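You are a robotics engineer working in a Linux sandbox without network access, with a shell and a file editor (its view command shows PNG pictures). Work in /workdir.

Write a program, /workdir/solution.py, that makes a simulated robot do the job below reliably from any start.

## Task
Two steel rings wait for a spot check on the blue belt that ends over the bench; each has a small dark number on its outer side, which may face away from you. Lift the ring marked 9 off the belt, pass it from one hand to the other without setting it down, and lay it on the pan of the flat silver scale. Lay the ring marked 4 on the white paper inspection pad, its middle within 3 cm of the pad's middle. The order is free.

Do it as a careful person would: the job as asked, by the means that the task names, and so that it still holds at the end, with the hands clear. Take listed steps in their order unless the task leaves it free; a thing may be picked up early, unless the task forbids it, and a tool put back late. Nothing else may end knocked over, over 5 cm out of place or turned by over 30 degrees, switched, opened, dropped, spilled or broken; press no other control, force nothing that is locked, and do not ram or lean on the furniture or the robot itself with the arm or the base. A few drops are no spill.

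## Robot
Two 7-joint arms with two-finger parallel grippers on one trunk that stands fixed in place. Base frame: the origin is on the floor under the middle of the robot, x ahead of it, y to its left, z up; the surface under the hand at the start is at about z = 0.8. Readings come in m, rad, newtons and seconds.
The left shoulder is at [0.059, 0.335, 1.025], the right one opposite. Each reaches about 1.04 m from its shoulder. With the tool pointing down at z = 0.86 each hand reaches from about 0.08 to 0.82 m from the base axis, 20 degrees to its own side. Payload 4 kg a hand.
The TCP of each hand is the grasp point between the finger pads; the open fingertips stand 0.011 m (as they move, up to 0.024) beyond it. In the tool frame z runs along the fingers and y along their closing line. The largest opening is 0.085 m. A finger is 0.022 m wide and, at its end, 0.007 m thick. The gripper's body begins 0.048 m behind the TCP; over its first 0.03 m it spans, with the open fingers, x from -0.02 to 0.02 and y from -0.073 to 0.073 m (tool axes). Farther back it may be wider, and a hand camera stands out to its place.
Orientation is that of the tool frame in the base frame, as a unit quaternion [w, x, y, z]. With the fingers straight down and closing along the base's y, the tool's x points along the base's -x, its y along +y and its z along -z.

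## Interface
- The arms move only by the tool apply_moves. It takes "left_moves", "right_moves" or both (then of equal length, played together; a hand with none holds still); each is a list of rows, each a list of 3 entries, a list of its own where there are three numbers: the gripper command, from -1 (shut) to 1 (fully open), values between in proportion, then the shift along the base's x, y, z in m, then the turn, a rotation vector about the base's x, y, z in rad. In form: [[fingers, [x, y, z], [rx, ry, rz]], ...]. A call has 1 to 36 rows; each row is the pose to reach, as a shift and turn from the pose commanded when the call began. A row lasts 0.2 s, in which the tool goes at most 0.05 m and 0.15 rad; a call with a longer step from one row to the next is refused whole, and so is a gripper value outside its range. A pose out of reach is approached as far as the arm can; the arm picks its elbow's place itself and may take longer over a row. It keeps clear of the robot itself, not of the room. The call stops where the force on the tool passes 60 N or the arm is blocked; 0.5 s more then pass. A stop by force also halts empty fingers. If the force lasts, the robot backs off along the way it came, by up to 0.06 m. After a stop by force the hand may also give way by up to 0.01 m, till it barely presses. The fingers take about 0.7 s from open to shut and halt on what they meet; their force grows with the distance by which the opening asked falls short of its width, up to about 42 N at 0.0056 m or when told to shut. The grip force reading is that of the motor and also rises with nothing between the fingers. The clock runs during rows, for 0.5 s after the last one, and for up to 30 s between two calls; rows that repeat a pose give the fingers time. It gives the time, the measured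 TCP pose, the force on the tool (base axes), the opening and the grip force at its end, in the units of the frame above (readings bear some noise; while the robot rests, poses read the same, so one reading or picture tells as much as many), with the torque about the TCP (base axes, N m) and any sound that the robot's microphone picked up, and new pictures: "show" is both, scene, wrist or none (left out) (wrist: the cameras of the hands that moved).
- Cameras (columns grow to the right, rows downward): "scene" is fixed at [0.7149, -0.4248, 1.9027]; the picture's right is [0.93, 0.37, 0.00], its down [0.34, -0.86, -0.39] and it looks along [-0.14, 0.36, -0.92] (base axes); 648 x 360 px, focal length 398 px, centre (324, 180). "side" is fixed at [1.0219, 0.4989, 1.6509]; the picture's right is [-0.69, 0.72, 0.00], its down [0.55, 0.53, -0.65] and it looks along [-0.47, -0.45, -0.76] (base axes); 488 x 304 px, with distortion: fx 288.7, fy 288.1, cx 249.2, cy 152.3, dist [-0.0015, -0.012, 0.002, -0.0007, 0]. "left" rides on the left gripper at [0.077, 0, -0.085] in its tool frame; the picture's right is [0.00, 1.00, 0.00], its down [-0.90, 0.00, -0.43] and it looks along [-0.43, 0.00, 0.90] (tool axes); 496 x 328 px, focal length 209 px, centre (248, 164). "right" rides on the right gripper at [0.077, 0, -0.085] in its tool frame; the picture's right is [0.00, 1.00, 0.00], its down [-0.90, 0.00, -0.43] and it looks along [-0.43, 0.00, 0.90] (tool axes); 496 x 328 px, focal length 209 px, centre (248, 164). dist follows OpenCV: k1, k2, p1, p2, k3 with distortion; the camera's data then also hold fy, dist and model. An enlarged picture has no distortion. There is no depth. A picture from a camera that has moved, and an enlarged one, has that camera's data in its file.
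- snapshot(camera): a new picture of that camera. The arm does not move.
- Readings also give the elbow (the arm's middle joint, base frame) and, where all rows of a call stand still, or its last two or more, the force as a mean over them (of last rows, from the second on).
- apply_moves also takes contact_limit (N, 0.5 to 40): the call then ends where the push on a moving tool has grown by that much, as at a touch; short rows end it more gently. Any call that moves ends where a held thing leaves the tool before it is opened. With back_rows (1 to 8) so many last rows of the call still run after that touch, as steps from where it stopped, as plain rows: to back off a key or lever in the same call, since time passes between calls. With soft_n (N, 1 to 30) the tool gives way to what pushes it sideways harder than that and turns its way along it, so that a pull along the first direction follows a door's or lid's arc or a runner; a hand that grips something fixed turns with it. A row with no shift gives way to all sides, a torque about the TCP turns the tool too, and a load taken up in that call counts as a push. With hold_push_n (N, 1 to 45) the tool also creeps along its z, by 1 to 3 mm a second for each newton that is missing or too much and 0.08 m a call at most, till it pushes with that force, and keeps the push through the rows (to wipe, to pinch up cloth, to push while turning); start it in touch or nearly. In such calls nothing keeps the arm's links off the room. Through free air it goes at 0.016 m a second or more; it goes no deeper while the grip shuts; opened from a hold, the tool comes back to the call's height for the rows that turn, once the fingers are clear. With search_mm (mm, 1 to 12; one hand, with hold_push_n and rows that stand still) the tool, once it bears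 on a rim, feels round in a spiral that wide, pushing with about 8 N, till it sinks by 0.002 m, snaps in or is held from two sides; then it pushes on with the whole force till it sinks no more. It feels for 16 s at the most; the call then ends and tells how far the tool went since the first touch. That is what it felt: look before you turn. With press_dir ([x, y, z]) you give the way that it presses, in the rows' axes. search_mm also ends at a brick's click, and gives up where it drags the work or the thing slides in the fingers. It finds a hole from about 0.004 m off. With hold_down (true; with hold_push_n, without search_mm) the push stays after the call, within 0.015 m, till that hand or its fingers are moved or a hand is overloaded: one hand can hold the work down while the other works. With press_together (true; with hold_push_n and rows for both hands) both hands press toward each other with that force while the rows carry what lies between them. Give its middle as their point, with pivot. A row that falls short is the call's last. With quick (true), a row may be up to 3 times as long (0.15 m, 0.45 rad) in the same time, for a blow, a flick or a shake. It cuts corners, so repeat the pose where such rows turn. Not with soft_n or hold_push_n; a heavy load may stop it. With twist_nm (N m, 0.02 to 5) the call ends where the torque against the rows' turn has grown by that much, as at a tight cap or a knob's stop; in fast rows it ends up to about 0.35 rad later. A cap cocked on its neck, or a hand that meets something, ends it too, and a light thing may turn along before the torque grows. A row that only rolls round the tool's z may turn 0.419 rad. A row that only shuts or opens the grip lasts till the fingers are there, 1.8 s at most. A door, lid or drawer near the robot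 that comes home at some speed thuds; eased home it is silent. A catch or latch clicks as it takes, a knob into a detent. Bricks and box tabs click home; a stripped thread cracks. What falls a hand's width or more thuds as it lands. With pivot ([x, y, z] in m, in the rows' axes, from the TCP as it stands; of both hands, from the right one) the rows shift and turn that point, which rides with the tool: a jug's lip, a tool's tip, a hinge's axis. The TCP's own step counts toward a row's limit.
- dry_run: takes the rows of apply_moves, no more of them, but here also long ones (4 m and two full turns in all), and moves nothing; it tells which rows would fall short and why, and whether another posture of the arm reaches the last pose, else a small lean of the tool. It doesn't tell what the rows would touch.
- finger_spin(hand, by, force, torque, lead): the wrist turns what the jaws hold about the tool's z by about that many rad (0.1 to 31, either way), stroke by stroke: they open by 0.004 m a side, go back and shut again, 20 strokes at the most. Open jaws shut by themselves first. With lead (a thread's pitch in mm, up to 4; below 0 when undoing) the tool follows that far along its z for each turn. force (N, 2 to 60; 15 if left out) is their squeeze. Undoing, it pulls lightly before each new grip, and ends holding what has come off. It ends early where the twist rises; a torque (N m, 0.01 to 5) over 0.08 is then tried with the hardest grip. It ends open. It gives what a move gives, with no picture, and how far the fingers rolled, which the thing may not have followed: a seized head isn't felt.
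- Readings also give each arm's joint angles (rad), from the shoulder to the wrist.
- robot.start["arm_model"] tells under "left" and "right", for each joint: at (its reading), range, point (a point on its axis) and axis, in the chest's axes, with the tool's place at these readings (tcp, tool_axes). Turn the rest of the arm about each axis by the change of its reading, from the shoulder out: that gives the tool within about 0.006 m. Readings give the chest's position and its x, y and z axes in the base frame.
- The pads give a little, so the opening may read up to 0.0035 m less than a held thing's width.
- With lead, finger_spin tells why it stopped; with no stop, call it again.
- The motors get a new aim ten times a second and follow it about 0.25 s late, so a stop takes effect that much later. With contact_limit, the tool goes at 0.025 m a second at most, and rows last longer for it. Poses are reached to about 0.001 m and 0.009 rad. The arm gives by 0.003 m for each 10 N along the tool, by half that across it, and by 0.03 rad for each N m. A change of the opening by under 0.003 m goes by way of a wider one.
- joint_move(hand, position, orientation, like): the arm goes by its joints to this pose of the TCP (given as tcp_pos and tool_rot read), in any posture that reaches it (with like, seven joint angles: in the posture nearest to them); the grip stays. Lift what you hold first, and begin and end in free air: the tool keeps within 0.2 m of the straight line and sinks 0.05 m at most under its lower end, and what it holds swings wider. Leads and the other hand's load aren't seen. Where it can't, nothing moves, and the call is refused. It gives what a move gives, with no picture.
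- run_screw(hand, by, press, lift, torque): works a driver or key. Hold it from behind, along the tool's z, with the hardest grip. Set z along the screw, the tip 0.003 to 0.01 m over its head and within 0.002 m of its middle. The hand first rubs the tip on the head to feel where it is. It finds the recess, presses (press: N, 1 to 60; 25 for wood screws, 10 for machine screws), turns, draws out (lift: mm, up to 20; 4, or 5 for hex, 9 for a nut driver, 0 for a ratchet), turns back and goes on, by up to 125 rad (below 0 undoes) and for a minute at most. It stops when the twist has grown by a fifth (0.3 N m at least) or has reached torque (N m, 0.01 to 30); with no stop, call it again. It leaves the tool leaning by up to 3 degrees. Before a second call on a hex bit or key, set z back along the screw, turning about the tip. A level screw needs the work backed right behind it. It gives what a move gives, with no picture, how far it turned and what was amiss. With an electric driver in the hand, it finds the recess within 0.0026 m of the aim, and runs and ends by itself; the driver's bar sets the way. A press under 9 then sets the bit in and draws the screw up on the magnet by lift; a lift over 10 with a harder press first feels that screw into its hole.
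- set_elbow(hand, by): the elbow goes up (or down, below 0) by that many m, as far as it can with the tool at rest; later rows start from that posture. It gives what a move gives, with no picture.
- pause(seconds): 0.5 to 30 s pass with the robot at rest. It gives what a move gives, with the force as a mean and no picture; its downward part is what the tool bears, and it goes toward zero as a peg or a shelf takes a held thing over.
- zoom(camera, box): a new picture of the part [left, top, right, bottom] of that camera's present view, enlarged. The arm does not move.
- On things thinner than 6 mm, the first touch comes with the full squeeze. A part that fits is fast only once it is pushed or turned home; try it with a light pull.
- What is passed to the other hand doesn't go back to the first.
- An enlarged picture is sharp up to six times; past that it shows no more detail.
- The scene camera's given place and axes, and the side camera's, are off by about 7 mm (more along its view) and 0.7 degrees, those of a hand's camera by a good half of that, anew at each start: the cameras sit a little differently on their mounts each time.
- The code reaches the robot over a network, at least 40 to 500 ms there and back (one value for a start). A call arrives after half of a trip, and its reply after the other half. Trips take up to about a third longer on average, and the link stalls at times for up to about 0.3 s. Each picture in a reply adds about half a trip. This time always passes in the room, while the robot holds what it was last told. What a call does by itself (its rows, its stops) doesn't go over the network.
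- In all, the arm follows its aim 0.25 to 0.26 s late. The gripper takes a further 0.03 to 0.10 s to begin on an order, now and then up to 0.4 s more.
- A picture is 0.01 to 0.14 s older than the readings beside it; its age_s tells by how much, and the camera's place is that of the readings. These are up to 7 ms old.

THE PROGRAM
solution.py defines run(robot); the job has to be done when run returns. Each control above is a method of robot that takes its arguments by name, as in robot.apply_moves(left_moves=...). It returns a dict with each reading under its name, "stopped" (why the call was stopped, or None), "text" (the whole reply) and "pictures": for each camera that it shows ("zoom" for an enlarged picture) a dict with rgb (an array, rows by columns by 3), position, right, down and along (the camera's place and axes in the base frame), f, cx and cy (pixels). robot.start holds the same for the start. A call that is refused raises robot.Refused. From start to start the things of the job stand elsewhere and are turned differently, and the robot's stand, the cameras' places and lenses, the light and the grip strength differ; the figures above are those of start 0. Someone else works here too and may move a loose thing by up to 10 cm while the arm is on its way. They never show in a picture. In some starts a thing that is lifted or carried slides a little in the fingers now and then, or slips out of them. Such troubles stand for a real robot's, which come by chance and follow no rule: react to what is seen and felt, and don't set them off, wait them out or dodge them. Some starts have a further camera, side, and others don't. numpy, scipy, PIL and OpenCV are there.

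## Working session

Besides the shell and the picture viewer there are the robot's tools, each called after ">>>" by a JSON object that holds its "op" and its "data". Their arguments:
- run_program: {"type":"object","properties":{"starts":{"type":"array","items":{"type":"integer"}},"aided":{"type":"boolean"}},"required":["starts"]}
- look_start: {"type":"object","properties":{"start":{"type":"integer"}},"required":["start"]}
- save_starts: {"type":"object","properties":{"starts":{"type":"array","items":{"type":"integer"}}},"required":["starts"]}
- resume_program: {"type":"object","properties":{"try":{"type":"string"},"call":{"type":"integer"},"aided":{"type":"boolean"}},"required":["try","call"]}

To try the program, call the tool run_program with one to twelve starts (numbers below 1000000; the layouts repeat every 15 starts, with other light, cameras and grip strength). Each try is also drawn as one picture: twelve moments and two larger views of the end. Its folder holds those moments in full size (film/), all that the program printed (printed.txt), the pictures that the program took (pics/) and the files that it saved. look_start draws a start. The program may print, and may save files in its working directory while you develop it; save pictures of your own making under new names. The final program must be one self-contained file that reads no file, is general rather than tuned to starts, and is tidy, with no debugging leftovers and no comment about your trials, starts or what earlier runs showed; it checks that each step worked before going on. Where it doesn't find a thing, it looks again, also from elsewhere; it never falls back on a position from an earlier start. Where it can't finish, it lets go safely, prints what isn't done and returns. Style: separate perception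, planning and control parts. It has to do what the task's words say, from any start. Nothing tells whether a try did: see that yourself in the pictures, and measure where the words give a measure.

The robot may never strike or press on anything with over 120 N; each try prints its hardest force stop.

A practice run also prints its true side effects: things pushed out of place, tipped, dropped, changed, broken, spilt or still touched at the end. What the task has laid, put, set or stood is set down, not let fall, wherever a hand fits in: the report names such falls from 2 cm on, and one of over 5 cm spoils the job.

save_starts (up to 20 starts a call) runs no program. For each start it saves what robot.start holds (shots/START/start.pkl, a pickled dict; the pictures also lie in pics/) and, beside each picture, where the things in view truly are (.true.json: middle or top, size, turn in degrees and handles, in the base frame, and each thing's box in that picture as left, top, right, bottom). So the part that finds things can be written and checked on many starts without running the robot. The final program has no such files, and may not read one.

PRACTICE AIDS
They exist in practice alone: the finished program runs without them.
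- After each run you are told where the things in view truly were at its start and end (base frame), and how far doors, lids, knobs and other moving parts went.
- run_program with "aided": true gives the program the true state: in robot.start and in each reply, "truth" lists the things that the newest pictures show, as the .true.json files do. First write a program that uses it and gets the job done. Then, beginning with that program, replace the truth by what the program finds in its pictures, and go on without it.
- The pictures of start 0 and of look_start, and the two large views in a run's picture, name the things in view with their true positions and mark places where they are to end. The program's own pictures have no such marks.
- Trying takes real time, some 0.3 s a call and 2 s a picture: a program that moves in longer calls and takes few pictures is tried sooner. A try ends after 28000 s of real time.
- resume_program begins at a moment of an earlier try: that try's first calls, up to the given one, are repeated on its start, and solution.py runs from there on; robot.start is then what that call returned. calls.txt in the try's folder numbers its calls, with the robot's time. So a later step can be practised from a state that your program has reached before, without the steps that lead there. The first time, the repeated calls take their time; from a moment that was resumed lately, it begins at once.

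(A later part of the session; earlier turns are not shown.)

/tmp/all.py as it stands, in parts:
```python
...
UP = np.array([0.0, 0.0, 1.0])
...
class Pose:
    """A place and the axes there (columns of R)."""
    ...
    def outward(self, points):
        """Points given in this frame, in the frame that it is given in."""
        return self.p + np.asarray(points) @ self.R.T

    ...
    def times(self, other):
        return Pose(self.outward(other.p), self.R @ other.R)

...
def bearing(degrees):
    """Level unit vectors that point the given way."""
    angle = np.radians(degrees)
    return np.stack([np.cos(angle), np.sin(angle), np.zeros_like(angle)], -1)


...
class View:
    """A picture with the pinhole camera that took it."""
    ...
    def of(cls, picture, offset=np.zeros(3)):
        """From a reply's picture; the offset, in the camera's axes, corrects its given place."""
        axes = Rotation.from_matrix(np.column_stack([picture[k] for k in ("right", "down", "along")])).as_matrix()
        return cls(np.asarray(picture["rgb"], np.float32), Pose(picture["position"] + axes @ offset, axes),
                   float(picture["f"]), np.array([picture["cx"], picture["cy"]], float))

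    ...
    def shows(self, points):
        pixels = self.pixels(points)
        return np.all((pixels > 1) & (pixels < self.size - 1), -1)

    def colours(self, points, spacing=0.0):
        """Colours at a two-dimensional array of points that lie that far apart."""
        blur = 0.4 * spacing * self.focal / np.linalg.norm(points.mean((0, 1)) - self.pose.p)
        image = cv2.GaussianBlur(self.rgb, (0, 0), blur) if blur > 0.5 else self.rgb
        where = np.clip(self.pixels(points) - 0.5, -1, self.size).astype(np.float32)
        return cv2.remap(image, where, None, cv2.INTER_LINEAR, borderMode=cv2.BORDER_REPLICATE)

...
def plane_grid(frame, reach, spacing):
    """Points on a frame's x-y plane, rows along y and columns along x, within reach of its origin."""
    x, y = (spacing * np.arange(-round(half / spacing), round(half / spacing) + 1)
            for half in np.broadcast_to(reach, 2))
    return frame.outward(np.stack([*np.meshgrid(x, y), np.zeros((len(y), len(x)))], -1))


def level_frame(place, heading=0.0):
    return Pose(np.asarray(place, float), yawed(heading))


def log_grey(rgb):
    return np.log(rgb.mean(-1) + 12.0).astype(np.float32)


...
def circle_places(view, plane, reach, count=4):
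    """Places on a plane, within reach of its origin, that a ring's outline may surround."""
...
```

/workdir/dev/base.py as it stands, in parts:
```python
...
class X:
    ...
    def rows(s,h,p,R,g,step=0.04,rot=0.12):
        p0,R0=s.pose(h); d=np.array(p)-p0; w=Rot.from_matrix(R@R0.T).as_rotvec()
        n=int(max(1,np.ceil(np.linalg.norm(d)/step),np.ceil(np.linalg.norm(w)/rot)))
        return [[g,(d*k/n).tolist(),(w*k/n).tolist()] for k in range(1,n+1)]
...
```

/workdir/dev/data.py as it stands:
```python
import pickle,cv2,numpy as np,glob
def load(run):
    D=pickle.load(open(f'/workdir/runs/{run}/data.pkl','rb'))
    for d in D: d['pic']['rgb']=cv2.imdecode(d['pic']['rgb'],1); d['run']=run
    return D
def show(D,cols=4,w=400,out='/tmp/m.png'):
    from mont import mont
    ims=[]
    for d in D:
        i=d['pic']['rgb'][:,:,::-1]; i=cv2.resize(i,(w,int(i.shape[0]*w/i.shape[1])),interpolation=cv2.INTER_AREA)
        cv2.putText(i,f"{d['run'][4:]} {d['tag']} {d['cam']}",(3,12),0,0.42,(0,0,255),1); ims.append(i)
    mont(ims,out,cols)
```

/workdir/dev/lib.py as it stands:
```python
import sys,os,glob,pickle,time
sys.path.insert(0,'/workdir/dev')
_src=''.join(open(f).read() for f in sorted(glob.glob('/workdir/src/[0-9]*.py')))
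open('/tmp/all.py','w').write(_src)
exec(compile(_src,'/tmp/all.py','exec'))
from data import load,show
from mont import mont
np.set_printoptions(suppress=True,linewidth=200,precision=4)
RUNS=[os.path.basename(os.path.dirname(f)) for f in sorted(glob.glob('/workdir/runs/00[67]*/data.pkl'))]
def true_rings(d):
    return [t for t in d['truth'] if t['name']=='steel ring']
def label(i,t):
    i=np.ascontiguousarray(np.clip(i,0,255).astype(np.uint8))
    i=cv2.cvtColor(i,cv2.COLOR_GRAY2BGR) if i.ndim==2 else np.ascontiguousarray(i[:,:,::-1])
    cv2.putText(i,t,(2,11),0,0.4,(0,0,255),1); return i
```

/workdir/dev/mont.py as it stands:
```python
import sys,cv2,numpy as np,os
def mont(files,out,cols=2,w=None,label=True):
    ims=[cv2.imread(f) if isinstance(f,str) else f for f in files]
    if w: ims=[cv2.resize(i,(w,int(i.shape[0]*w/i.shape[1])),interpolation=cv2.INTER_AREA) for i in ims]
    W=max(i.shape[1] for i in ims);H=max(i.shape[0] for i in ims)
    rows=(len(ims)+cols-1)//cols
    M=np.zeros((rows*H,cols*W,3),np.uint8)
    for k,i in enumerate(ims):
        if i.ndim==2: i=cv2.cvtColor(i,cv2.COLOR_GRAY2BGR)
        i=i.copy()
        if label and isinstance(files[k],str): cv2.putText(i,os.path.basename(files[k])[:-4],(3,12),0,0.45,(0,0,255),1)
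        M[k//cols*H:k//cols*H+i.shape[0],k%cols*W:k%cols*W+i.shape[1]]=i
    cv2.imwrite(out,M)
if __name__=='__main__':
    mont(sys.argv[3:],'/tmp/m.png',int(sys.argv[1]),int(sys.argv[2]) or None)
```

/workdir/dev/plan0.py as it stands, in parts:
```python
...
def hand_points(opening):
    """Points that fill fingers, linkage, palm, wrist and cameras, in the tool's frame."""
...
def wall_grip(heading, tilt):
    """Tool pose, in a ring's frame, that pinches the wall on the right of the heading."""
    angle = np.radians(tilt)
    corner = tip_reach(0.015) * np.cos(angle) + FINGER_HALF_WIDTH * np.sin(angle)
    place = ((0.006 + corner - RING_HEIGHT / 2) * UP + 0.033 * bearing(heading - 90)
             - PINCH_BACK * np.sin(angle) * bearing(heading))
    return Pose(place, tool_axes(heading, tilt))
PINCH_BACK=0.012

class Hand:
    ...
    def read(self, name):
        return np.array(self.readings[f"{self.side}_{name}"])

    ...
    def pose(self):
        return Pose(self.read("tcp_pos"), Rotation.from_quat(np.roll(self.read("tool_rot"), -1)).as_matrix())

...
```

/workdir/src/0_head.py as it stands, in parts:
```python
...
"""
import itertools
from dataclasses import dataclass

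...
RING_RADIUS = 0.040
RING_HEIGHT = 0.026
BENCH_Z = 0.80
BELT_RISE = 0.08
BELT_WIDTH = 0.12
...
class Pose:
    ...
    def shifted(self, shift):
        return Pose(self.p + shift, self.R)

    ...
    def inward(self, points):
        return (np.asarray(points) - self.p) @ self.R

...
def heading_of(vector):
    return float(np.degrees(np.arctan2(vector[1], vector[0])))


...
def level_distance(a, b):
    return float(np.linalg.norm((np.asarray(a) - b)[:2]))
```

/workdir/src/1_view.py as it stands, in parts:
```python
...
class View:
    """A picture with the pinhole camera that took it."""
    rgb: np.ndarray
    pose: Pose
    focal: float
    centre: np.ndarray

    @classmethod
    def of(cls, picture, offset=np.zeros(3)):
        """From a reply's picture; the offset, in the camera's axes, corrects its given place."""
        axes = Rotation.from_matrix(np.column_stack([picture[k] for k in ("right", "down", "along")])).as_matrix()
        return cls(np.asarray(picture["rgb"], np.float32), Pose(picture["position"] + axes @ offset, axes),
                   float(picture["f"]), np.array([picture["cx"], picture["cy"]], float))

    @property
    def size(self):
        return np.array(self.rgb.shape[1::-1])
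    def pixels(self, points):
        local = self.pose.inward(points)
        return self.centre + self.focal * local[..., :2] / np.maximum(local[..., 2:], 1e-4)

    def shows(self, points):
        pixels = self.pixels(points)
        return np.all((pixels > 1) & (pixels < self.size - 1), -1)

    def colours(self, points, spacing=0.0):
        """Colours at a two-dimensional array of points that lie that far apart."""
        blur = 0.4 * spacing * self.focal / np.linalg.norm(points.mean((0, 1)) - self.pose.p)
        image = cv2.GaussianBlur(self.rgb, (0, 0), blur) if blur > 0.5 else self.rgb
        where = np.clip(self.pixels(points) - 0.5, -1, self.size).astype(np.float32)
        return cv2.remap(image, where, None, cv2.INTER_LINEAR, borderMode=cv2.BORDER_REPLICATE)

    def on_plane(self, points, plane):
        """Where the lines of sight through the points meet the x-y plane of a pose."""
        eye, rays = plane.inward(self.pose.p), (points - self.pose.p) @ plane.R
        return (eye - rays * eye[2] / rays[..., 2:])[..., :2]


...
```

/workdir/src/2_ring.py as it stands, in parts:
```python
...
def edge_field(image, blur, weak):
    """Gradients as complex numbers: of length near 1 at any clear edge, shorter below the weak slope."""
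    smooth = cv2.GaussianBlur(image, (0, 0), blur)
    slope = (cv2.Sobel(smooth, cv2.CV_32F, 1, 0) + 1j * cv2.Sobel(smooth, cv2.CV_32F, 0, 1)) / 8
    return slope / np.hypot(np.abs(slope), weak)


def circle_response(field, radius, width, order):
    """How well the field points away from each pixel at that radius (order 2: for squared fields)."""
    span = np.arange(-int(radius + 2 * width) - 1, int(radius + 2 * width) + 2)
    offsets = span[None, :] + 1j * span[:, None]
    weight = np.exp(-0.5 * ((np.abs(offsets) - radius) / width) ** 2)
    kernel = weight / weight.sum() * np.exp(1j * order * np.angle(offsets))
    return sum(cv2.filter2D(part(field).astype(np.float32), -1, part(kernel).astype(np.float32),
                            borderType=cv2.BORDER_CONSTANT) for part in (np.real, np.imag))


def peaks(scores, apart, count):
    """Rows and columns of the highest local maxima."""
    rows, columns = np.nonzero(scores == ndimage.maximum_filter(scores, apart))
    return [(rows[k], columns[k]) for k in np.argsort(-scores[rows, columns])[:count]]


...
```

View /tmp/m.png

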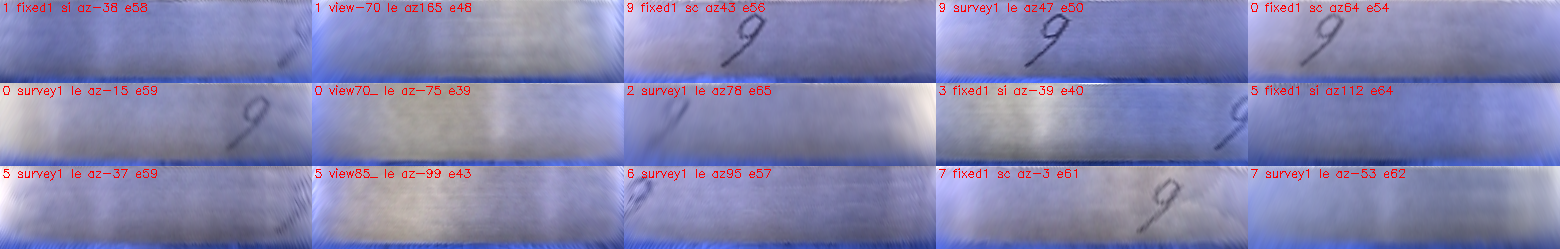

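```bash
cd /workdir/dev; cat > t7.py <<'E'
from lib import *
F=pickle.load(open('fits.pkl','rb')); ims=[]
for o in F:
    k=(o['run'][9:],o['tag'])
    if k not in(('9','survey1'),('6','view180_0'),('7','fixed1'),('5','view180_0')) or o['cam']=='side': continue
    rgb,p,R,f,c=o['view']; v=View(rgb.astype(np.float32),Pose(p,R),f,c); face=Pose(*o['face'])
    a=(-35 if k[1][-1]=='0' else 28)+np.degrees(np.arange(-13,13,1/15)/40); z=-np.arange(0,0.026,0.001/15)
    P=face.outward(0.04*bearing(a)[None]+z[:,None,None]*UP)
    i=v.colours(P); i=i/np.percentile(i,90)*190
    i[::75,:,1]=255; i[:,45::75,1]=255
    ims.append(label(i,str(k)))
mont(ims,'/tmp/m.png',4)
E
python3 t7.py
```

```text
(no output)
```

View /tmp/m.png

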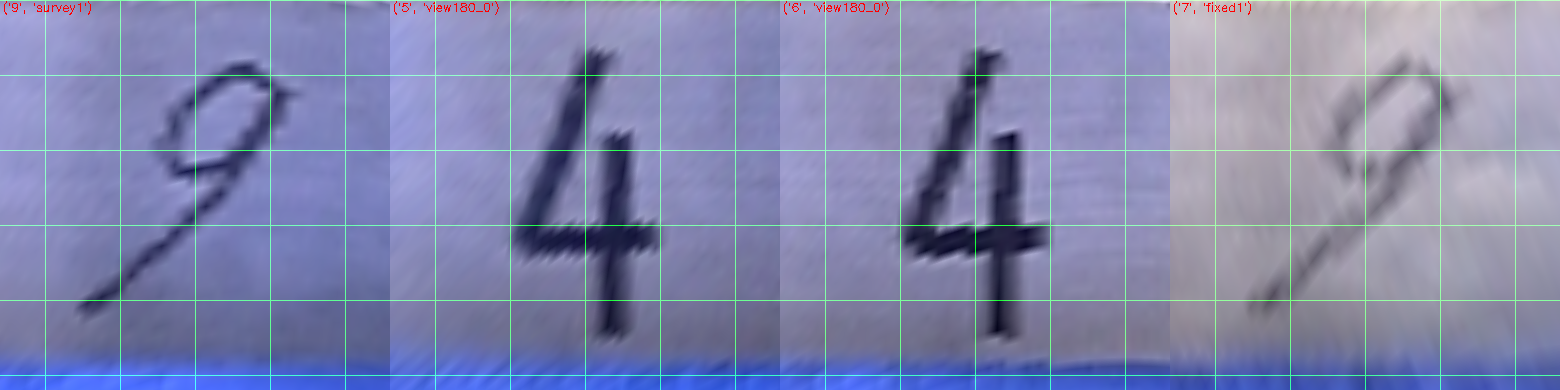

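```bash
cd /workdir; cat > src/3_digits.py <<'E'


# Pen strokes of upright digits of height 1, as (right, down), in two handwritings each.
DIGITS = [
    (4, [[(0.04, 0), (-0.24, 0.67), (0.23, 0.65)], [(0.09, 0.28), (0.08, 1)]]),
    (4, [[(0.1, 1), (0.1, 0), (-0.28, 0.66), (0.25, 0.66)]]),
    (9, [[(0.1, 0.42), (-0.09, 0.44), (-0.18, 0.33), (-0.21, 0.18), (-0.11, 0.06), (-0.02, 0.01), (0.14, 0.08),
          (0.19, 0.16), (0.12, 0.46), (0.08, 0.58), (-0.06, 0.78), (-0.23, 1)]]),
    (9, [[(0.2, 0.36), (0, 0.48), (-0.16, 0.42), (-0.22, 0.24), (-0.14, 0.06), (0, 0), (0.14, 0.05),
          (0.21, 0.2), (0.18, 0.7), (0.08, 1)]]),
]
WALL_SPACING = 0.0004


@functools.cache
def digit_templates():
    templates, fine = [], 4
    for (digit, strokes), height, slant, width in itertools.product(
            DIGITS, (0.013, 0.015, 0.017, 0.019), (-0.15, 0.0, 0.15, 0.3, 0.45, 0.6), (1.0, 1.25)):
        canvas = np.zeros((56 * fine, 46 * fine), np.uint8)
        for stroke in strokes:
            right, down = (np.array(stroke) - (0, 0.5)).T
            points = np.column_stack([width * right - slant * down, down]) * height / WALL_SPACING + (23, 28)
            cv2.polylines(canvas, [np.round(points * fine).astype(np.int32)], False, 255, 3 * fine)
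        template = cv2.resize(canvas, (46, 56), interpolation=cv2.INTER_AREA).astype(np.float32)
        templates.append((digit, cv2.GaussianBlur(template, (0, 0), 1.0)))
    return templates


def wall_ink(view, face):
    """How much darker than its surroundings the ring's outer wall is, unrolled as far as it faces the camera."""
    eye = face.inward(view.pose.p)
    half = np.degrees(np.arccos(min(1.0, RING_RADIUS / np.hypot(*eye[:2])))) - 15
    if half < 25:
        return None
    angles = heading_of(eye) + np.arange(-half, half, np.degrees(WALL_SPACING / RING_RADIUS))
    depths = np.arange(0.002, RING_HEIGHT - 0.002, WALL_SPACING)
    points = face.outward(RING_RADIUS * bearing(angles) - depths[:, None, None] * UP)
    grey = cv2.GaussianBlur(log_grey(view.colours(points)), (0, 0), 0.9)
    ground = cv2.morphologyEx(grey, cv2.MORPH_CLOSE, cv2.getStructuringElement(cv2.MORPH_ELLIPSE, (11, 11)))
    return np.clip(ground - grey - 0.02, 0, 0.35) * view.shows(points)


def read_digit(view, face):
    """How well a 4 and a 9 match the likeliest mark on the ring's wall, as {digit: correlation}."""
    ink = wall_ink(view, face)
    if ink is None:
        return {4: 0.0, 9: 0.0}
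    ink = np.pad(ink, ((7, 7), (10, 10))).astype(np.float32)
    grain = np.random.default_rng(0).normal(0, 0.006, ink.shape).astype(np.float32)
    along = {4: 0.0, 9: 0.0}
    for digit, template in digit_templates():
        along[digit] = np.maximum(along[digit], cv2.matchTemplate(ink + grain, template, cv2.TM_CCOEFF_NORMED).max(0))
    best = np.maximum(along[4], along[9]).argmax()
    return {digit: float(scores[max(0, best - 12):best + 13].max()) for digit, scores in along.items()}
E
sed -i 's/^import itertools/import functools\nimport itertools/' src/0_head.py
cd dev; cat > t8.py <<'E'
from lib import *
F=pickle.load(open('fits.pkl','rb')); rows=[]
for o in F:
    rgb,p,R,f,c=o['view']; v=View(rgb.astype(np.float32),Pose(p,R),f,c); face=Pose(*o['face'])
    k=4 if o['tag'][-1]=='0' or o['tag']=='inhand' else 9
    off=(o['az']-(-35 if k==4 else 28)+180)%360-180
    t=time.time(); s=read_digit(v,face); t=time.time()-t
    rows.append((abs(off),f"{o['run'][9:]} {o['tag']} {o['cam'][:2]} true{k} off{off:.0f} el{o['el']:.0f}: right {s[k]:.2f} wrong {s[13-k]:.2f}",s[k],s[13-k]))
rows.sort()
for r in rows:
    if r[0]<75 or max(r[2:])>0.45: print(r[1])
print(t,len(rows))
E
python3 t8.py
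```

```text
9 hover1 le true9 off5 el82: right 0.00 wrong 0.00
2 view-70_0 le true4 off-6 el42: right 0.93 wrong 0.65
1 fixed0 si true4 off9 el53: right 0.91 wrong 0.66
9 fixed1 sc true9 off15 el56: right 0.92 wrong 0.45
6 view180_0 le true4 off16 el40: right 0.90 wrong 0.65
2 fixed0 sc true4 off-16 el75: right 0.85 wrong 0.70
5 fixed1 sc true9 off-17 el76: right 0.79 wrong 0.47
9 survey1 le true9 off19 el50: right 0.93 wrong 0.44
6 hover0 le true4 off22 el80: right 0.00 wrong 0.00
2 survey0 le true4 off-23 el89: right 0.00 wrong 0.00
5 survey0 le true4 off28 el72: right 0.90 wrong 0.69
7 fixed1 sc true9 off-31 el61: right 0.90 wrong 0.47
7 fixed0 sc true4 off32 el63: right 0.92 wrong 0.68
9 hover0 le true4 off33 el81: right 0.00 wrong 0.00
5 view85_0 le true4 off-35 el41: right 0.90 wrong 0.66
0 fixed1 sc true9 off36 el54: right 0.92 wrong 0.46
3 hover0 le true4 off-37 el80: right 0.00 wrong 0.00
5 view180_0 le true4 off39 el40: right 0.92 wrong 0.67
3 view180_0 le true4 off-42 el40: right 0.90 wrong 0.59
9 view180_0 le true4 off42 el45: right 0.92 wrong 0.67
0 survey1 le true9 off-43 el59: right 0.89 wrong 0.52
2 fixed0 si true4 off48 el60: right 0.93 wrong 0.68
2 survey1 le true9 off50 el65: right 0.71 wrong 0.51
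9 fixed0 sc true4 off50 el61: right 0.91 wrong 0.69
9 view85_0 le true4 off-52 el45: right 0.91 wrong 0.67
7 fixed1 si true9 off53 el73: right 0.50 wrong 0.54
2 hover1 le true9 off53 el80: right 0.00 wrong 0.00
7 view-70_0 le true4 off53 el40: right 0.86 wrong 0.64
3 hover0 le true4 off-54 el80: right 0.00 wrong 0.00
1 view70_0 le true4 off55 el45: right 0.66 wrong 0.53
7 hover0 le true4 off-56 el79: right 0.00 wrong 0.00
7 view180_0 le true4 off-57 el40: right 0.72 wrong 0.46
9 survey0 le true4 off58 el67: right 0.58 wrong 0.46
5 hover1 le true9 off-58 el80: right 0.00 wrong 0.00
6 survey0 le true4 off59 el81: right 0.23 wrong 0.26
6 hover1 le true9 off60 el80: right 0.00 wrong 0.00
0 fixed0 si true4 off61 el66: right 0.82 wrong 0.70
5 survey1 le true9 off-65 el59: right 0.39 wrong 0.29
1 fixed1 si true9 off-66 el58: right 0.49 wrong 0.40
3 fixed1 si true9 off-67 el40: right 0.70 wrong 0.44
6 survey1 le true9 off67 el57: right 0.40 wrong 0.44
3 view-70_0 le true4 off68 el40: right 0.22 wrong 0.17
5 hover0 le true4 off71 el80: right 0.00 wrong 0.00
7 survey0 le true4 off72 el78: right 0.07 wrong 0.08
6 fixed1 si true9 off-73 el74: right 0.12 wrong 0.11
4.7206878662109375e-05 94
```

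```bash
cd /workdir/dev; python3 -c "
from data import *
S=[]
for r in ('007_start0','007_start3','007_start7','006_start9'):
    S+=[d for d in load(r) if d['tag'] in('survey','pad','scale','padheld','scaleheld')][:4]
show(S[:16],4,400)
"
```

```text
(no output)
```

View /tmp/m.png

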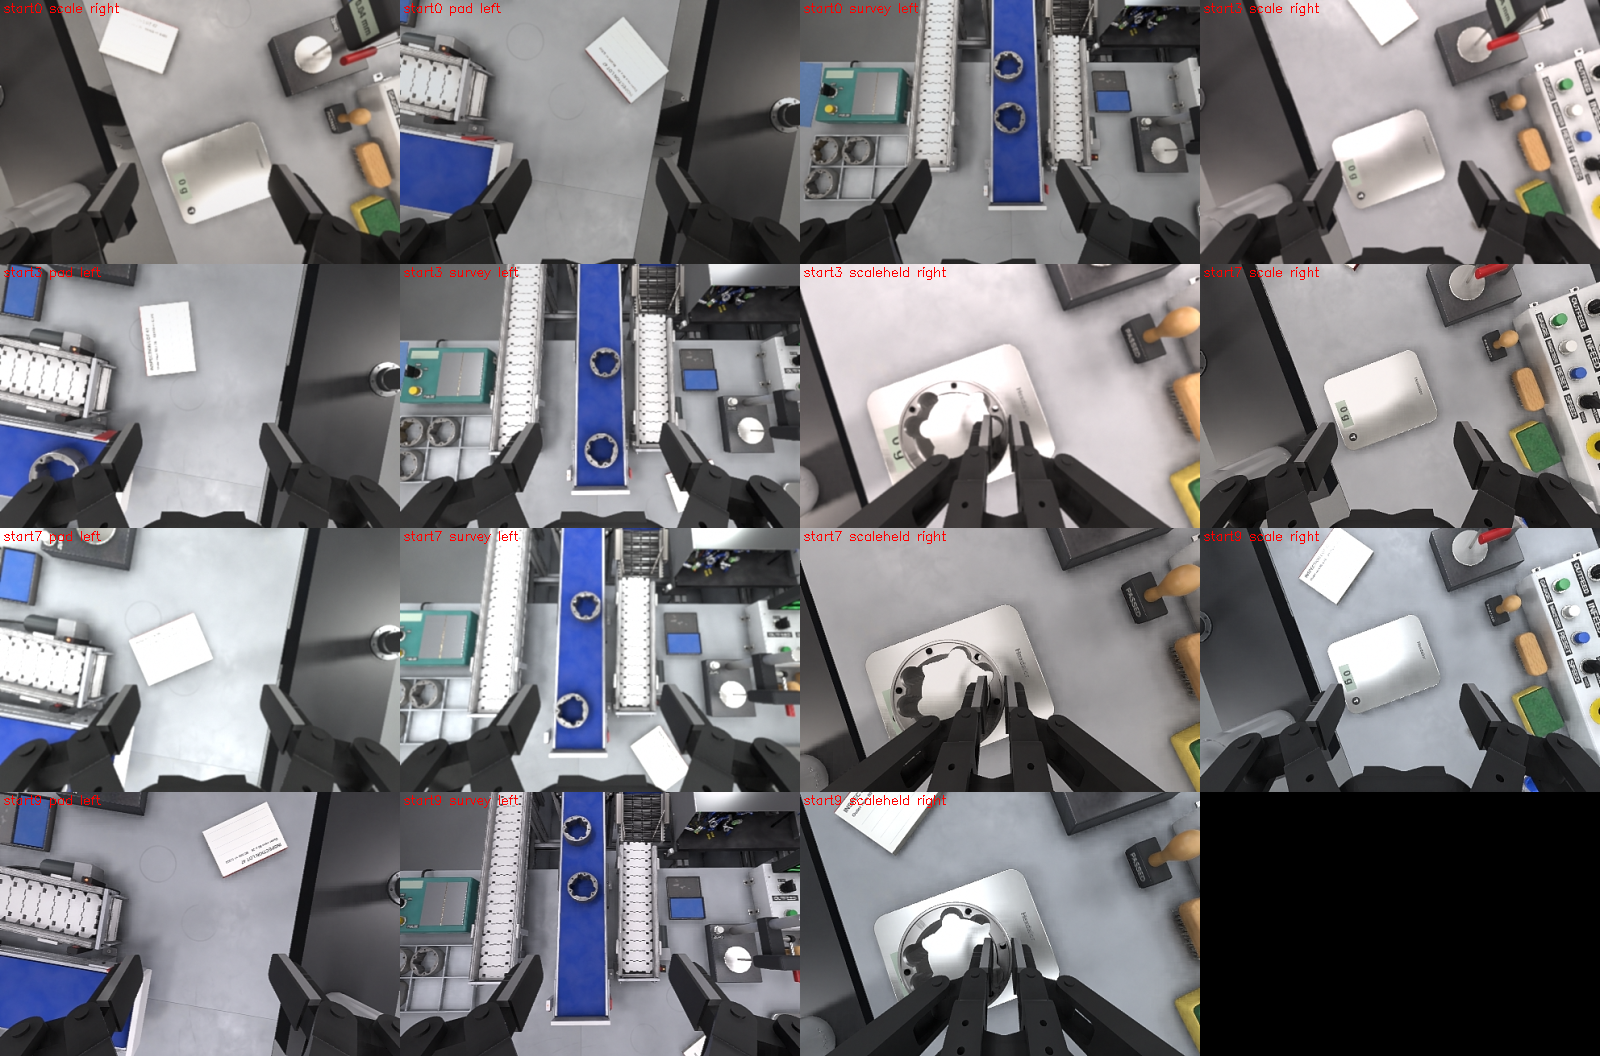

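```bash
cd /workdir/dev; cat > t9.py <<'E'
from lib import *
offs=pickle.load(open('offs.pkl','rb')); ims=[]
for r in ('007_start3','007_start7','007_start2','007_start5'):
    for d in load(r):
        T={t['name']:t for t in d['truth']}
        v=View.of(d['pic'],offs.get((r,d['cam']),np.zeros(3)))
        if d['tag']=='scale':
            if not ims: print([t for t in d['truth'] if 'scale' in t['name'] or 'pad' in t['name']])
            t=T['bench scale']; F=level_frame([*t['centre'][:2],0.818],t['yaw'])
        elif d['tag']=='padlow':
            t=T['inspection pad']; F=level_frame([*t['centre'][:2],0.809],t['yaw'])
        elif d['tag']=='survey':
            b=[t for t in d['truth'] if 'belt' in t['name'] or 'stop' in t['name']]; print(r,b)
            s=T['bench scale pan'] if 'bench scale pan' in T else None
            y=true_rings(d)[0]['centre'][1]; F=level_frame([0.6,0.3,0.88])
        else: continue
        i=v.colours(plane_grid(F,0.13,0.001)); i[30::100,:,0]=255; i[:,30::100,0]=255
        ims.append(label(i,r+d['tag']))
mont(ims,'/tmp/m.png',6)
E
python3 t9.py | cut -c1-700
```

```text
[{'name': 'bench scale pan', 'top': [0.408, -0.32, 0.818], 'size': [0.146, 0.14], 'yaw': -90.0}, {'name': 'inspection pad', 'centre': [0.493, 0.014, 0.804], 'size': [0.148, 0.105, 0.009], 'yaw': -74.0, 'tilt': 0, 'foot_top_z': [0.8, 0.809]}, {'name': 'bench scale', 'centre': [0.39, -0.32, 0.809], 'size': [0.17, 0.22, 0.018], 'yaw': -90.0, 'tilt': 0, 'foot_top_z': [0.8, 0.818]}, {'name': 'bench scale tare button', 'centre': [0.304, -0.375, 0.819], 'handles': [[0.304, -0.375, 0.821]], 'moves': 'slides', 'axis': [0.0, 0.0, -1.0], 'now': -0.0, 'shut_open': [0.0, 0.002]}]
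007_start3 []
007_start7 []
007_start2 []
007_start5 []
```

View /tmp/m.png

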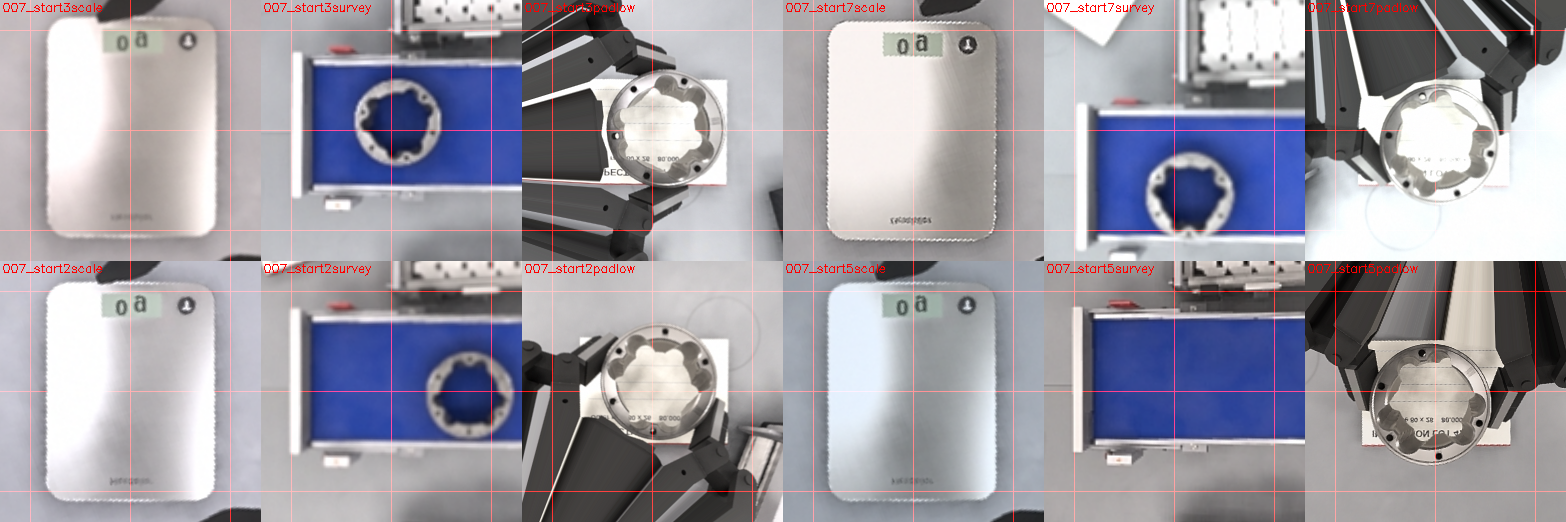

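```bash
cd /workdir; python3 - <<'E'
s=open('src/2_ring.py').read()
old=s[s.index('def circle_response'):s.index('def peaks')]
new='''def correlate(field, kernel):
    """For each pixel, the sum of the dot products of a complex kernel with the field around it."""
    return sum(cv2.filter2D(part(field).astype(np.float32), -1, part(kernel).astype(np.float32),
                            borderType=cv2.BORDER_CONSTANT) for part in (np.real, np.imag))


def circle_response(field, radius, width, order):
    """How well the field points away from each pixel at that radius (order 2: for squared fields)."""
    span = np.arange(-int(radius + 2 * width) - 1, int(radius + 2 * width) + 2)
    offsets = span[None, :] + 1j * span[:, None]
    weight = np.exp(-0.5 * ((np.abs(offsets) - radius) / width) ** 2)
    return correlate(field, weight / weight.sum() * np.exp(1j * order * np.angle(offsets)))


'''
open('src/2_ring.py','w').write(s.replace(old,new))
s=open('src/1_view.py').read()
s=s.replace('''    centre: np.ndarray

''','''    centre: np.ndarray
    hidden: np.ndarray = None

''',1)
s=s.replace('''        pixels = self.pixels(points)
        return np.all((pixels > 1) & (pixels < self.size - 1), -1)
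''','''        pixels = self.pixels(points)
        inside = np.all((pixels > 1) & (pixels < self.size - 1), -1)
        if self.hidden is None:
            return inside
        columns, rows = np.moveaxis(np.clip(pixels, 0, self.size - 1).astype(int), -1, 0)
        return inside & (self.hidden[rows, columns] == 0)

    def without(self, points):
        """This view with the parts left out that a body of these points hides."""
        hidden = np.zeros(self.rgb.shape[:2], np.uint8)
        points = points[self.pose.inward(points)[:, 2] > 0.03]
        for pixel, depth in zip(self.pixels(points), self.pose.inward(points)[:, 2]):
            cv2.circle(hidden, (int(pixel[0]), int(pixel[1])), int(0.005 * self.focal / depth) + 1, 1, -1)
        return replace(self, hidden=hidden)
''')
open('src/1_view.py','w').write(s)
s=open('src/0_head.py').read()
s=s.replace('import dataclass','import dataclass, replace').replace('BELT_RISE = 0.08','BELT_Z = BENCH_Z + 0.08')
open('src/0_head.py','w').write(s)
E
cat > src/4_things.py <<'E'


def find_belt(view):
    """The frame in the middle of the nearest blue belt's end, x pointing up the belt; or None."""
    spacing = 0.003
    points = plane_grid(level_frame([0.7, 0.0, BELT_Z]), (0.45, 0.75), spacing)
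    red, green, blue = np.moveaxis(view.colours(points, spacing), -1, 0)
    mask = ((blue - (red + green) / 2 > 0.35 * blue + 8) & view.shows(points)).astype(np.uint8)
    mask = cv2.morphologyEx(mask, cv2.MORPH_CLOSE, np.ones((1, int(2.2 * RING_RADIUS / spacing) | 1)))
    count, labels = cv2.connectedComponents(cv2.morphologyEx(mask, cv2.MORPH_OPEN, np.ones((5, 5))))
    belts = []
    for patch in (points[labels == k] for k in range(1, count)):
        corners = cv2.boxPoints(cv2.minAreaRect(patch[:, :2].astype(np.float32)))
        side = max(np.diff(corners, axis=0), key=np.linalg.norm)
        frame = level_frame([0, 0, BELT_Z], heading_of(side * np.sign(side[0])))
        low, high = np.percentile(frame.inward(patch), [0.2, 99.8], axis=0)
        if high[0] - low[0] > 0.25 and abs(high[1] - low[1] - BELT_WIDTH) < 0.025:
            belts.append(Pose(frame.outward([low[0], (low[1] + high[1]) / 2, 0]), frame.R))
    return min(belts, key=lambda belt: belt.p[0], default=None)


@dataclass(frozen=True)
class Slab:
    """A flat, oblong thing on the bench on which a ring is to lie."""
    name: str
    length: float
    width: float
    height: float
    corner: float
    white: bool

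    def outline(self, spacing):
        """Points along its straight edges and the inward normals there, as complex numbers."""
        points, normals = [], []
        for normal, out, along in ((1, self.length, self.width), (1j, self.width, self.length)):
            edge = normal * (out / 2 + 1j * np.arange(self.corner - along / 2, along / 2 - self.corner, spacing))
            points += [edge, -edge]
            normals += [np.full(len(edge), -normal), np.full(len(edge), normal)]
        return np.concatenate(points), np.concatenate(normals)


PAD = Slab("inspection pad", 0.148, 0.105, 0.009, 0.004, white=True)
SCALE = Slab("scale", 0.22, 0.17, 0.018, 0.02, white=False)
PAN_OFFSET = 0.018
DISPLAY_OFFSET = 0.086


def match_outline(view, slab, near, reach, headings, spacing):
    """The pose of the slab's top that fits best, the share of its outline that is in view, and that fits."""
    margin = int(np.hypot(slab.length, slab.width) / 2 / spacing) + 2
    points = plane_grid(level_frame([*near[:2], BENCH_Z + slab.height]), np.add(reach, margin * spacing), spacing)
    shown = view.shows(points).astype(np.float32)
    order = 1 if slab.white else 2
    field = edge_field(log_grey(view.colours(points, spacing)), 1.0, 0.012) ** order * shown
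    outline, normals = slab.outline(spacing)
    inner, best = np.s_[margin:-margin, margin:-margin], (-1.0,)
    for heading in headings:
        spin = np.exp(1j * np.radians(heading))
        cells = np.round(outline * spin / spacing)
        kernel = np.zeros((2 * margin + 1,) * 2, complex)
        kernel[cells.imag.astype(int) + margin, cells.real.astype(int) + margin] = (normals * spin) ** order
        kernel /= np.abs(kernel).sum()
        fitting, in_view = correlate(field, kernel)[inner], correlate(shown, np.abs(kernel))[inner]
        scores = fitting - 0.4 * in_view
        peak = np.unravel_index(scores.argmax(), scores.shape)
        if scores[peak] > best[0]:
            best = scores[peak], level_frame(points[inner][peak], heading), float(in_view[peak]), float(fitting[peak])
    return best[1:]


def display_greenness(view, top):
    """How much greener than its surroundings the scale is where its display lies if it stands like this."""
    def greenness(offset):
        points = plane_grid(top.shifted(-offset * top.R[:, 0]), (0.008, 0.026), 0.002)
        red, green, blue = np.log(view.colours(points)[view.shows(points)] + 12).T
        return np.median(green - (red + blue) / 2) if len(red) > 20 else np.nan
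    return np.nan_to_num(greenness(DISPLAY_OFFSET) - greenness(DISPLAY_OFFSET - 0.026))


def find_slab(view, slab, near, reach):
    """The pose of the slab's top within reach of a place, or None. The scale's x points away from its display."""
    top, _, _ = match_outline(view, slab, near, reach, range(0, 180, 4), 0.003)
    top, in_view, fitting = match_outline(view, slab, top.p, 0.009, heading_of(top.R[:, 0]) + np.arange(-4, 5), 0.0015)
    if DEBUG: return top,in_view,fitting,max(display_greenness(view,level_frame(top.p,heading_of(top.R[:,0])+h)) for h in (0,180)),min(display_greenness(view,level_frame(top.p,heading_of(top.R[:,0])+h)) for h in (0,180))
DEBUG=True
E
cp dev/plan0.py /tmp/p.py; python3 - <<'E'
s=open('/workdir/dev/plan0.py').read()
open('/workdir/src/5_plan.py','w').write('\n\n# ---------------------------------------------------------------- planning\n'+s[1:s.index('PINCH_BACK=0.012')].replace('PINCH_BACK','0.012'))
E
cd dev; cat > t10.py <<'E'
from lib import *
import json
for s in range(20):
    S=pickle.load(open(f'../shots/{s}/start.pkl','rb')); T={}
    for f in glob.glob(f'../shots/{s}/**/*.true.json',recursive=True):
        j=json.load(open(f)); j=j if isinstance(j,list) else j.get('things',j)
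        for t in j: T[t['name']]=t
    line=f'{s}'
    for c in('scene','side'):
        v=View.of(S['pictures'][c]); b=find_belt(v)
        line+=f" |{c[:2]} belt "+('-' if b is None else f"{b.p[0]:.3f} {b.p[1]:.3f} {heading_of(b.R[:,0]):.0f}")
        for sl,n in((PAD,'inspection pad'),(SCALE,'bench scale')):
            t0=time.time(); top,iv,fit,g,g2=find_slab(v,sl,np.array([0.44,0,0]),(0.17,0.5)); t0=time.time()-t0
            line+=f" {n[:1]} e{level_distance(top.p,T[n]['centre'])*1000:.0f} {fit:.2f}/{iv:.2f}"+(f" g{g:.2f}" if sl is SCALE else '')
    print(line)
print(t0)
E
python3 t10.py
```

```text
Traceback (most recent call last):
  File "/workdir/dev/t10.py", line 1, in <module>
    from lib import *
  File "/workdir/dev/lib.py", line 5, in <module>
    exec(compile(_src,'/tmp/all.py','exec'))
         ~~~~~~~^^^^^^^^^^^^^^^^^^^^^^^^^^^
  File "/tmp/all.py", line 414
    ef steps_between(start, poses, stride, swing):
       ^^^^^^^^^^^^^
SyntaxError: invalid syntax
```

```bash
cd /workdir; sed -i 's/^ef steps_between/\ndef steps_between/' src/5_plan.py; head -8 src/5_plan.py; cd dev; python3 t10.py
```

```text
# ---------------------------------------------------------------- planning

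def steps_between(start, poses, stride, swing):
    """Poses that lead through the given ones in steps of at most that length and angle."""
    steps = []
    for goal in poses:Traceback (most recent call last):
  File "/workdir/dev/t10.py", line 14, in <module>
    line+=f" {n[:1]} e{level_distance(top.p,T[n]['centre'])*1000:.0f} {fit:.2f}/{iv:.2f}"+(f" g{g:.2f}" if sl is SCALE else '')
                                            ~^^^
KeyError: 'bench scale'
```

```bash
cd /workdir/dev; sed -i "s/    line=f'{s}'/    line=f'{s}'\n    for n in ('bench scale','inspection pad'): T.setdefault(n,dict(centre=[0,0,0]))/" t10.py; python3 t10.py
```

```text
0 |sc belt 0.559 0.247 -0 i e14 0.99/1.00 b e559 0.98/1.00 g0.06 |si belt 0.574 0.241 0 i e3 0.97/1.00 b e577 0.84/1.00 g0.05
1 |sc belt 0.505 0.293 0 i e14 0.99/1.00 b e13 0.77/1.00 g0.06 |si belt 0.508 0.291 0 i e15 0.98/1.00 b e20 0.86/1.00 g0.06
2 |sc belt 0.505 0.282 0 i e18 0.99/1.00 b e18 0.85/1.00 g0.06 |si belt 0.517 0.288 0 i e11 0.92/1.00 b e8 0.83/1.00 g0.05
3 |sc belt 0.493 0.281 0 i e31 0.99/1.00 b e27 0.75/1.00 g0.00 |si belt 0.529 0.287 0 i e6 0.99/1.00 b e9 0.81/1.00 g0.04
4 |sc belt 0.520 0.284 -0 i e6 0.99/1.00 b e4 0.84/1.00 g0.06 |si belt 0.532 0.284 0 i e12 0.99/1.00 b e16 0.83/1.00 g0.05
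5 |sc belt 0.511 0.293 0 i e12 0.95/1.00 b e9 0.69/1.00 g0.06 |si belt 0.529 0.295 0 i e12 0.98/1.00 b e14 0.88/1.00 g0.05
6 |sc belt 0.553 0.357 1 i e18 0.99/1.00 b e14 0.89/1.00 g0.06 |si belt 0.562 0.350 0 i e14 0.98/1.00 b e17 0.75/1.00 g0.05
7 |sc belt 0.529 0.321 0 i e20 0.96/1.00 b e19 0.85/1.00 g0.07 |si belt 0.517 0.339 0 i e6 0.98/1.00 b e3 0.67/1.00 g0.05
8 |sc belt 0.556 0.287 -1 i e15 0.99/1.00 b e18 0.90/1.00 g0.07 |si belt 0.568 0.303 -1 i e11 0.77/1.00 b e7 0.91/1.00 g0.06
9 |sc belt 0.511 0.336 0 i e12 0.99/1.00 b e11 0.72/1.00 g0.05 |si belt 0.538 0.344 0 i e23 0.96/1.00 b e26 0.80/1.00 g0.05
10 |sc belt 0.532 0.267 -1 i e25 0.99/1.00 b e20 0.95/1.00 g0.07 |si belt 0.532 0.287 0 i e9 0.98/1.00 b e16 0.69/1.00 g0.04
11 |sc belt 0.520 0.284 0 i e8 0.97/1.00 b e7 0.89/1.00 g0.06 |si belt 0.532 0.267 -1 i e15 0.97/1.00 b e12 0.85/1.00 g0.06
12 |sc belt 0.514 0.299 -1 i e17 0.98/1.00 b e22 0.70/1.00 g0.06 |si belt 0.523 0.295 0 i e5 0.99/1.00 b e9 0.84/1.00 g0.06
13 |sc belt 0.513 0.341 1 i e8 0.97/1.00 b e2 0.78/1.00 g0.06 |si belt 0.529 0.326 0 i e16 0.95/1.00 b e14 0.85/1.00 g0.05
14 |sc belt 0.535 0.235 0 i e14 0.99/1.00 b e15 0.83/1.00 g0.06 |si belt 0.520 0.237 0 i e8 0.95/1.00 b e10 0.88/1.00 g0.07
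15 |sc belt 0.556 0.247 0 i e16 0.85/1.00 b e15 0.93/1.00 g0.06 |si belt 0.559 0.254 0 i e13 0.97/1.00 b e8 0.95/1.00 g0.07
16 |sc belt 0.532 0.321 0 i e38 0.98/1.00 b e48 0.59/1.00 g0.01 |si belt 0.523 0.283 0 i e7 0.90/1.00 b e9 0.81/1.00 g0.06
17 |sc belt 0.523 0.291 -0 i e2 0.98/1.00 b e10 0.67/1.00 g0.06 |si belt 0.520 0.288 0 i e6 0.97/1.00 b e1 0.73/1.00 g0.05
18 |sc belt 0.517 0.291 -0 i e4 0.96/1.00 b e6 0.74/1.00 g0.06 |si belt 0.517 0.278 0 i e7 0.99/1.00 b e4 0.94/1.00 g0.06
19 |sc belt 0.526 0.295 -0 i e10 0.99/1.00 b e16 0.87/1.00 g0.06 |si belt 0.535 0.301 -1 i e9 0.97/1.00 b e2 0.95/0.98 g0.06
0.7385919094085693
```

```bash
cd /workdir/dev; cat > t11.py <<'E'
from lib import *
offs=pickle.load(open('offs.pkl','rb'))
from collections import defaultdict
out=defaultdict(list); ims=[]
def ring_points(c):
    return c+np.vstack([r*bearing(np.arange(0,360,6.))+h*UP for r in(0.03,0.038) for h in np.arange(-0.011,0.012,0.0055)])
for r in RUNS:
    for d in load(r):
        T={t['name']:t for t in d['truth']}; tag=d['tag']
        if tag=='survey':
            b=find_belt(View.of(d['pic'],offs[r,'left'])); v=View.of(d['pic'],offs[r,'left'])
            c=circle_places(v,b.times(Pose(np.array([0.3,0,0.026]),np.eye(3))),(0.3,0.04),5)
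            out['belt'].append(f"{b.p[0]:.3f},{b.p[1]:.3f},{heading_of(b.R[:,0]):.1f} n{len(c)} "+','.join(f"{min(level_distance(p,t['centre']) for t in true_rings(d))*1000:.0f}" for p in c))
        if not(tag.startswith('pad') or tag.startswith('scale')): continue
        sl,n=(PAD,'inspection pad') if tag[0]=='p' else (SCALE,'bench scale')
        if n not in T: continue
        tool=Pose(*d['tool'][d['cam']]); P=tool.outward(hand_points(float(d['width'][d['cam']])))
        if tag[-4:] in('held','dlow'): P=np.vstack([P,ring_points(np.array(min(true_rings(d),key=lambda t:np.linalg.norm(tool.p-t['centre']))['centre']))])
        v=View.of(d['pic'],offs[r,d['cam']]).without(P); C=np.array(T[n]['centre'])
        top,iv,fit,g,g2=find_slab(v,sl,C+[0.02,0.01,0],0.12)
        out[tag].append(f"e{level_distance(top.p,C)*1000:.0f} {fit:.2f}/{iv:.2f}"+(f" g{g:.2f},{g2:.2f}" if sl is SCALE else ''))
        if tag in('pad','scale'):
            top,iv,fit,g,g2=find_slab(v,sl,C+[0.05,0.2*(1 if tag=='pad' else -1),0],0.12)
            out[tag+'neg'].append(f"{fit:.2f}/{iv:.2f}"+(f" g{g:.2f}" if sl is SCALE else ''))
        if r=='007_start7': ims.append(label(v.rgb*(1-0.5*v.hidden[...,None]*np.array([1,1,0])),tag))
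for k,v in out.items(): print(k,' | '.join(v))
mont(ims,'/tmp/m.png',4)
E
python3 t11.py
```

```text
scale e3 0.85/0.89 g0.06,-0.00 | e2 0.75/0.87 g0.06,-0.00 | e1 0.83/0.86 g0.07,-0.00 | e1 0.81/0.85 g0.06,-0.00 | e3 0.82/0.85 g0.07,-0.00 | e3 0.81/0.86 g0.07,0.00 | e3 0.91/1.00 g0.04,0.00 | e1 0.79/0.87 g0.06,0.00
scaleneg 0.28/0.32 g0.00 | 0.22/0.31 g0.00 | 0.27/0.29 g0.00 | 0.28/0.29 g0.00 | 0.28/0.29 g0.00 | 0.28/0.29 g0.00 | 0.32/0.39 g0.00 | 0.22/0.33 g0.00
pad e6 0.47/0.48 | e1 1.00/1.00 | e2 0.99/1.00 | e1 0.99/1.00 | e4 0.99/1.00 | e3 0.99/1.00 | e2 0.99/1.00 | e4 0.94/0.97
padneg 0.58/1.00 | 0.44/1.00 | 0.31/0.72 | 0.32/0.44 | 0.47/0.93 | 0.49/1.00 | 0.46/0.77 | 0.37/0.56
belt 0.523,0.295,0.0 n5 4,5,121,127,63 | 0.517,0.340,0.3 n5 4,3,25,21,16 | 0.571,0.243,0.0 n5 1,3,17,15,170 | 0.520,0.291,0.0 n5 2,2,15,120,116 | 0.523,0.294,0.0 n5 4,5,13,31,55 | 0.520,0.287,0.0 n5 4,5,20,247,61 | 0.571,0.348,-0.5 n5 4,3,20,14,23 | 0.523,0.347,0.0 n5 5,7,64,53,73
scaleheld e3 0.55/0.57 g0.00,-0.00 | e2 0.57/0.58 g0.00,-0.00 | e2 0.56/0.58 g0.00,0.00 | e1 0.59/0.61 g0.00,0.00 | e1 0.52/0.55 g0.00,0.00 | e1 0.56/0.57 g0.00,0.00
scaledone e3 0.71/0.76 g0.00,0.00 | e1 0.78/0.83 g0.00,0.00 | e1 0.81/0.84 g0.00,0.00 | e1 0.79/0.86 g0.00,0.00 | e1 0.77/0.83 g0.00,0.00 | e1 0.77/0.82 g0.00,0.00
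padheld e1 0.62/0.63 | e2 0.73/0.73 | e3 0.52/0.53 | e3 0.62/0.63 | e4 0.37/0.38 | e4 0.46/0.49
padlow e115 0.43/0.66 | e4 0.16/0.16 | e3 0.24/0.25 | e2 0.18/0.18 | e149 0.26/0.39 | e148 0.41/0.89
paddone e1 0.98/0.99 | e2 0.87/0.88 | e3 0.77/0.78 | e1 0.99/1.00 | e2 0.84/0.85 | e3 0.80/0.82
```

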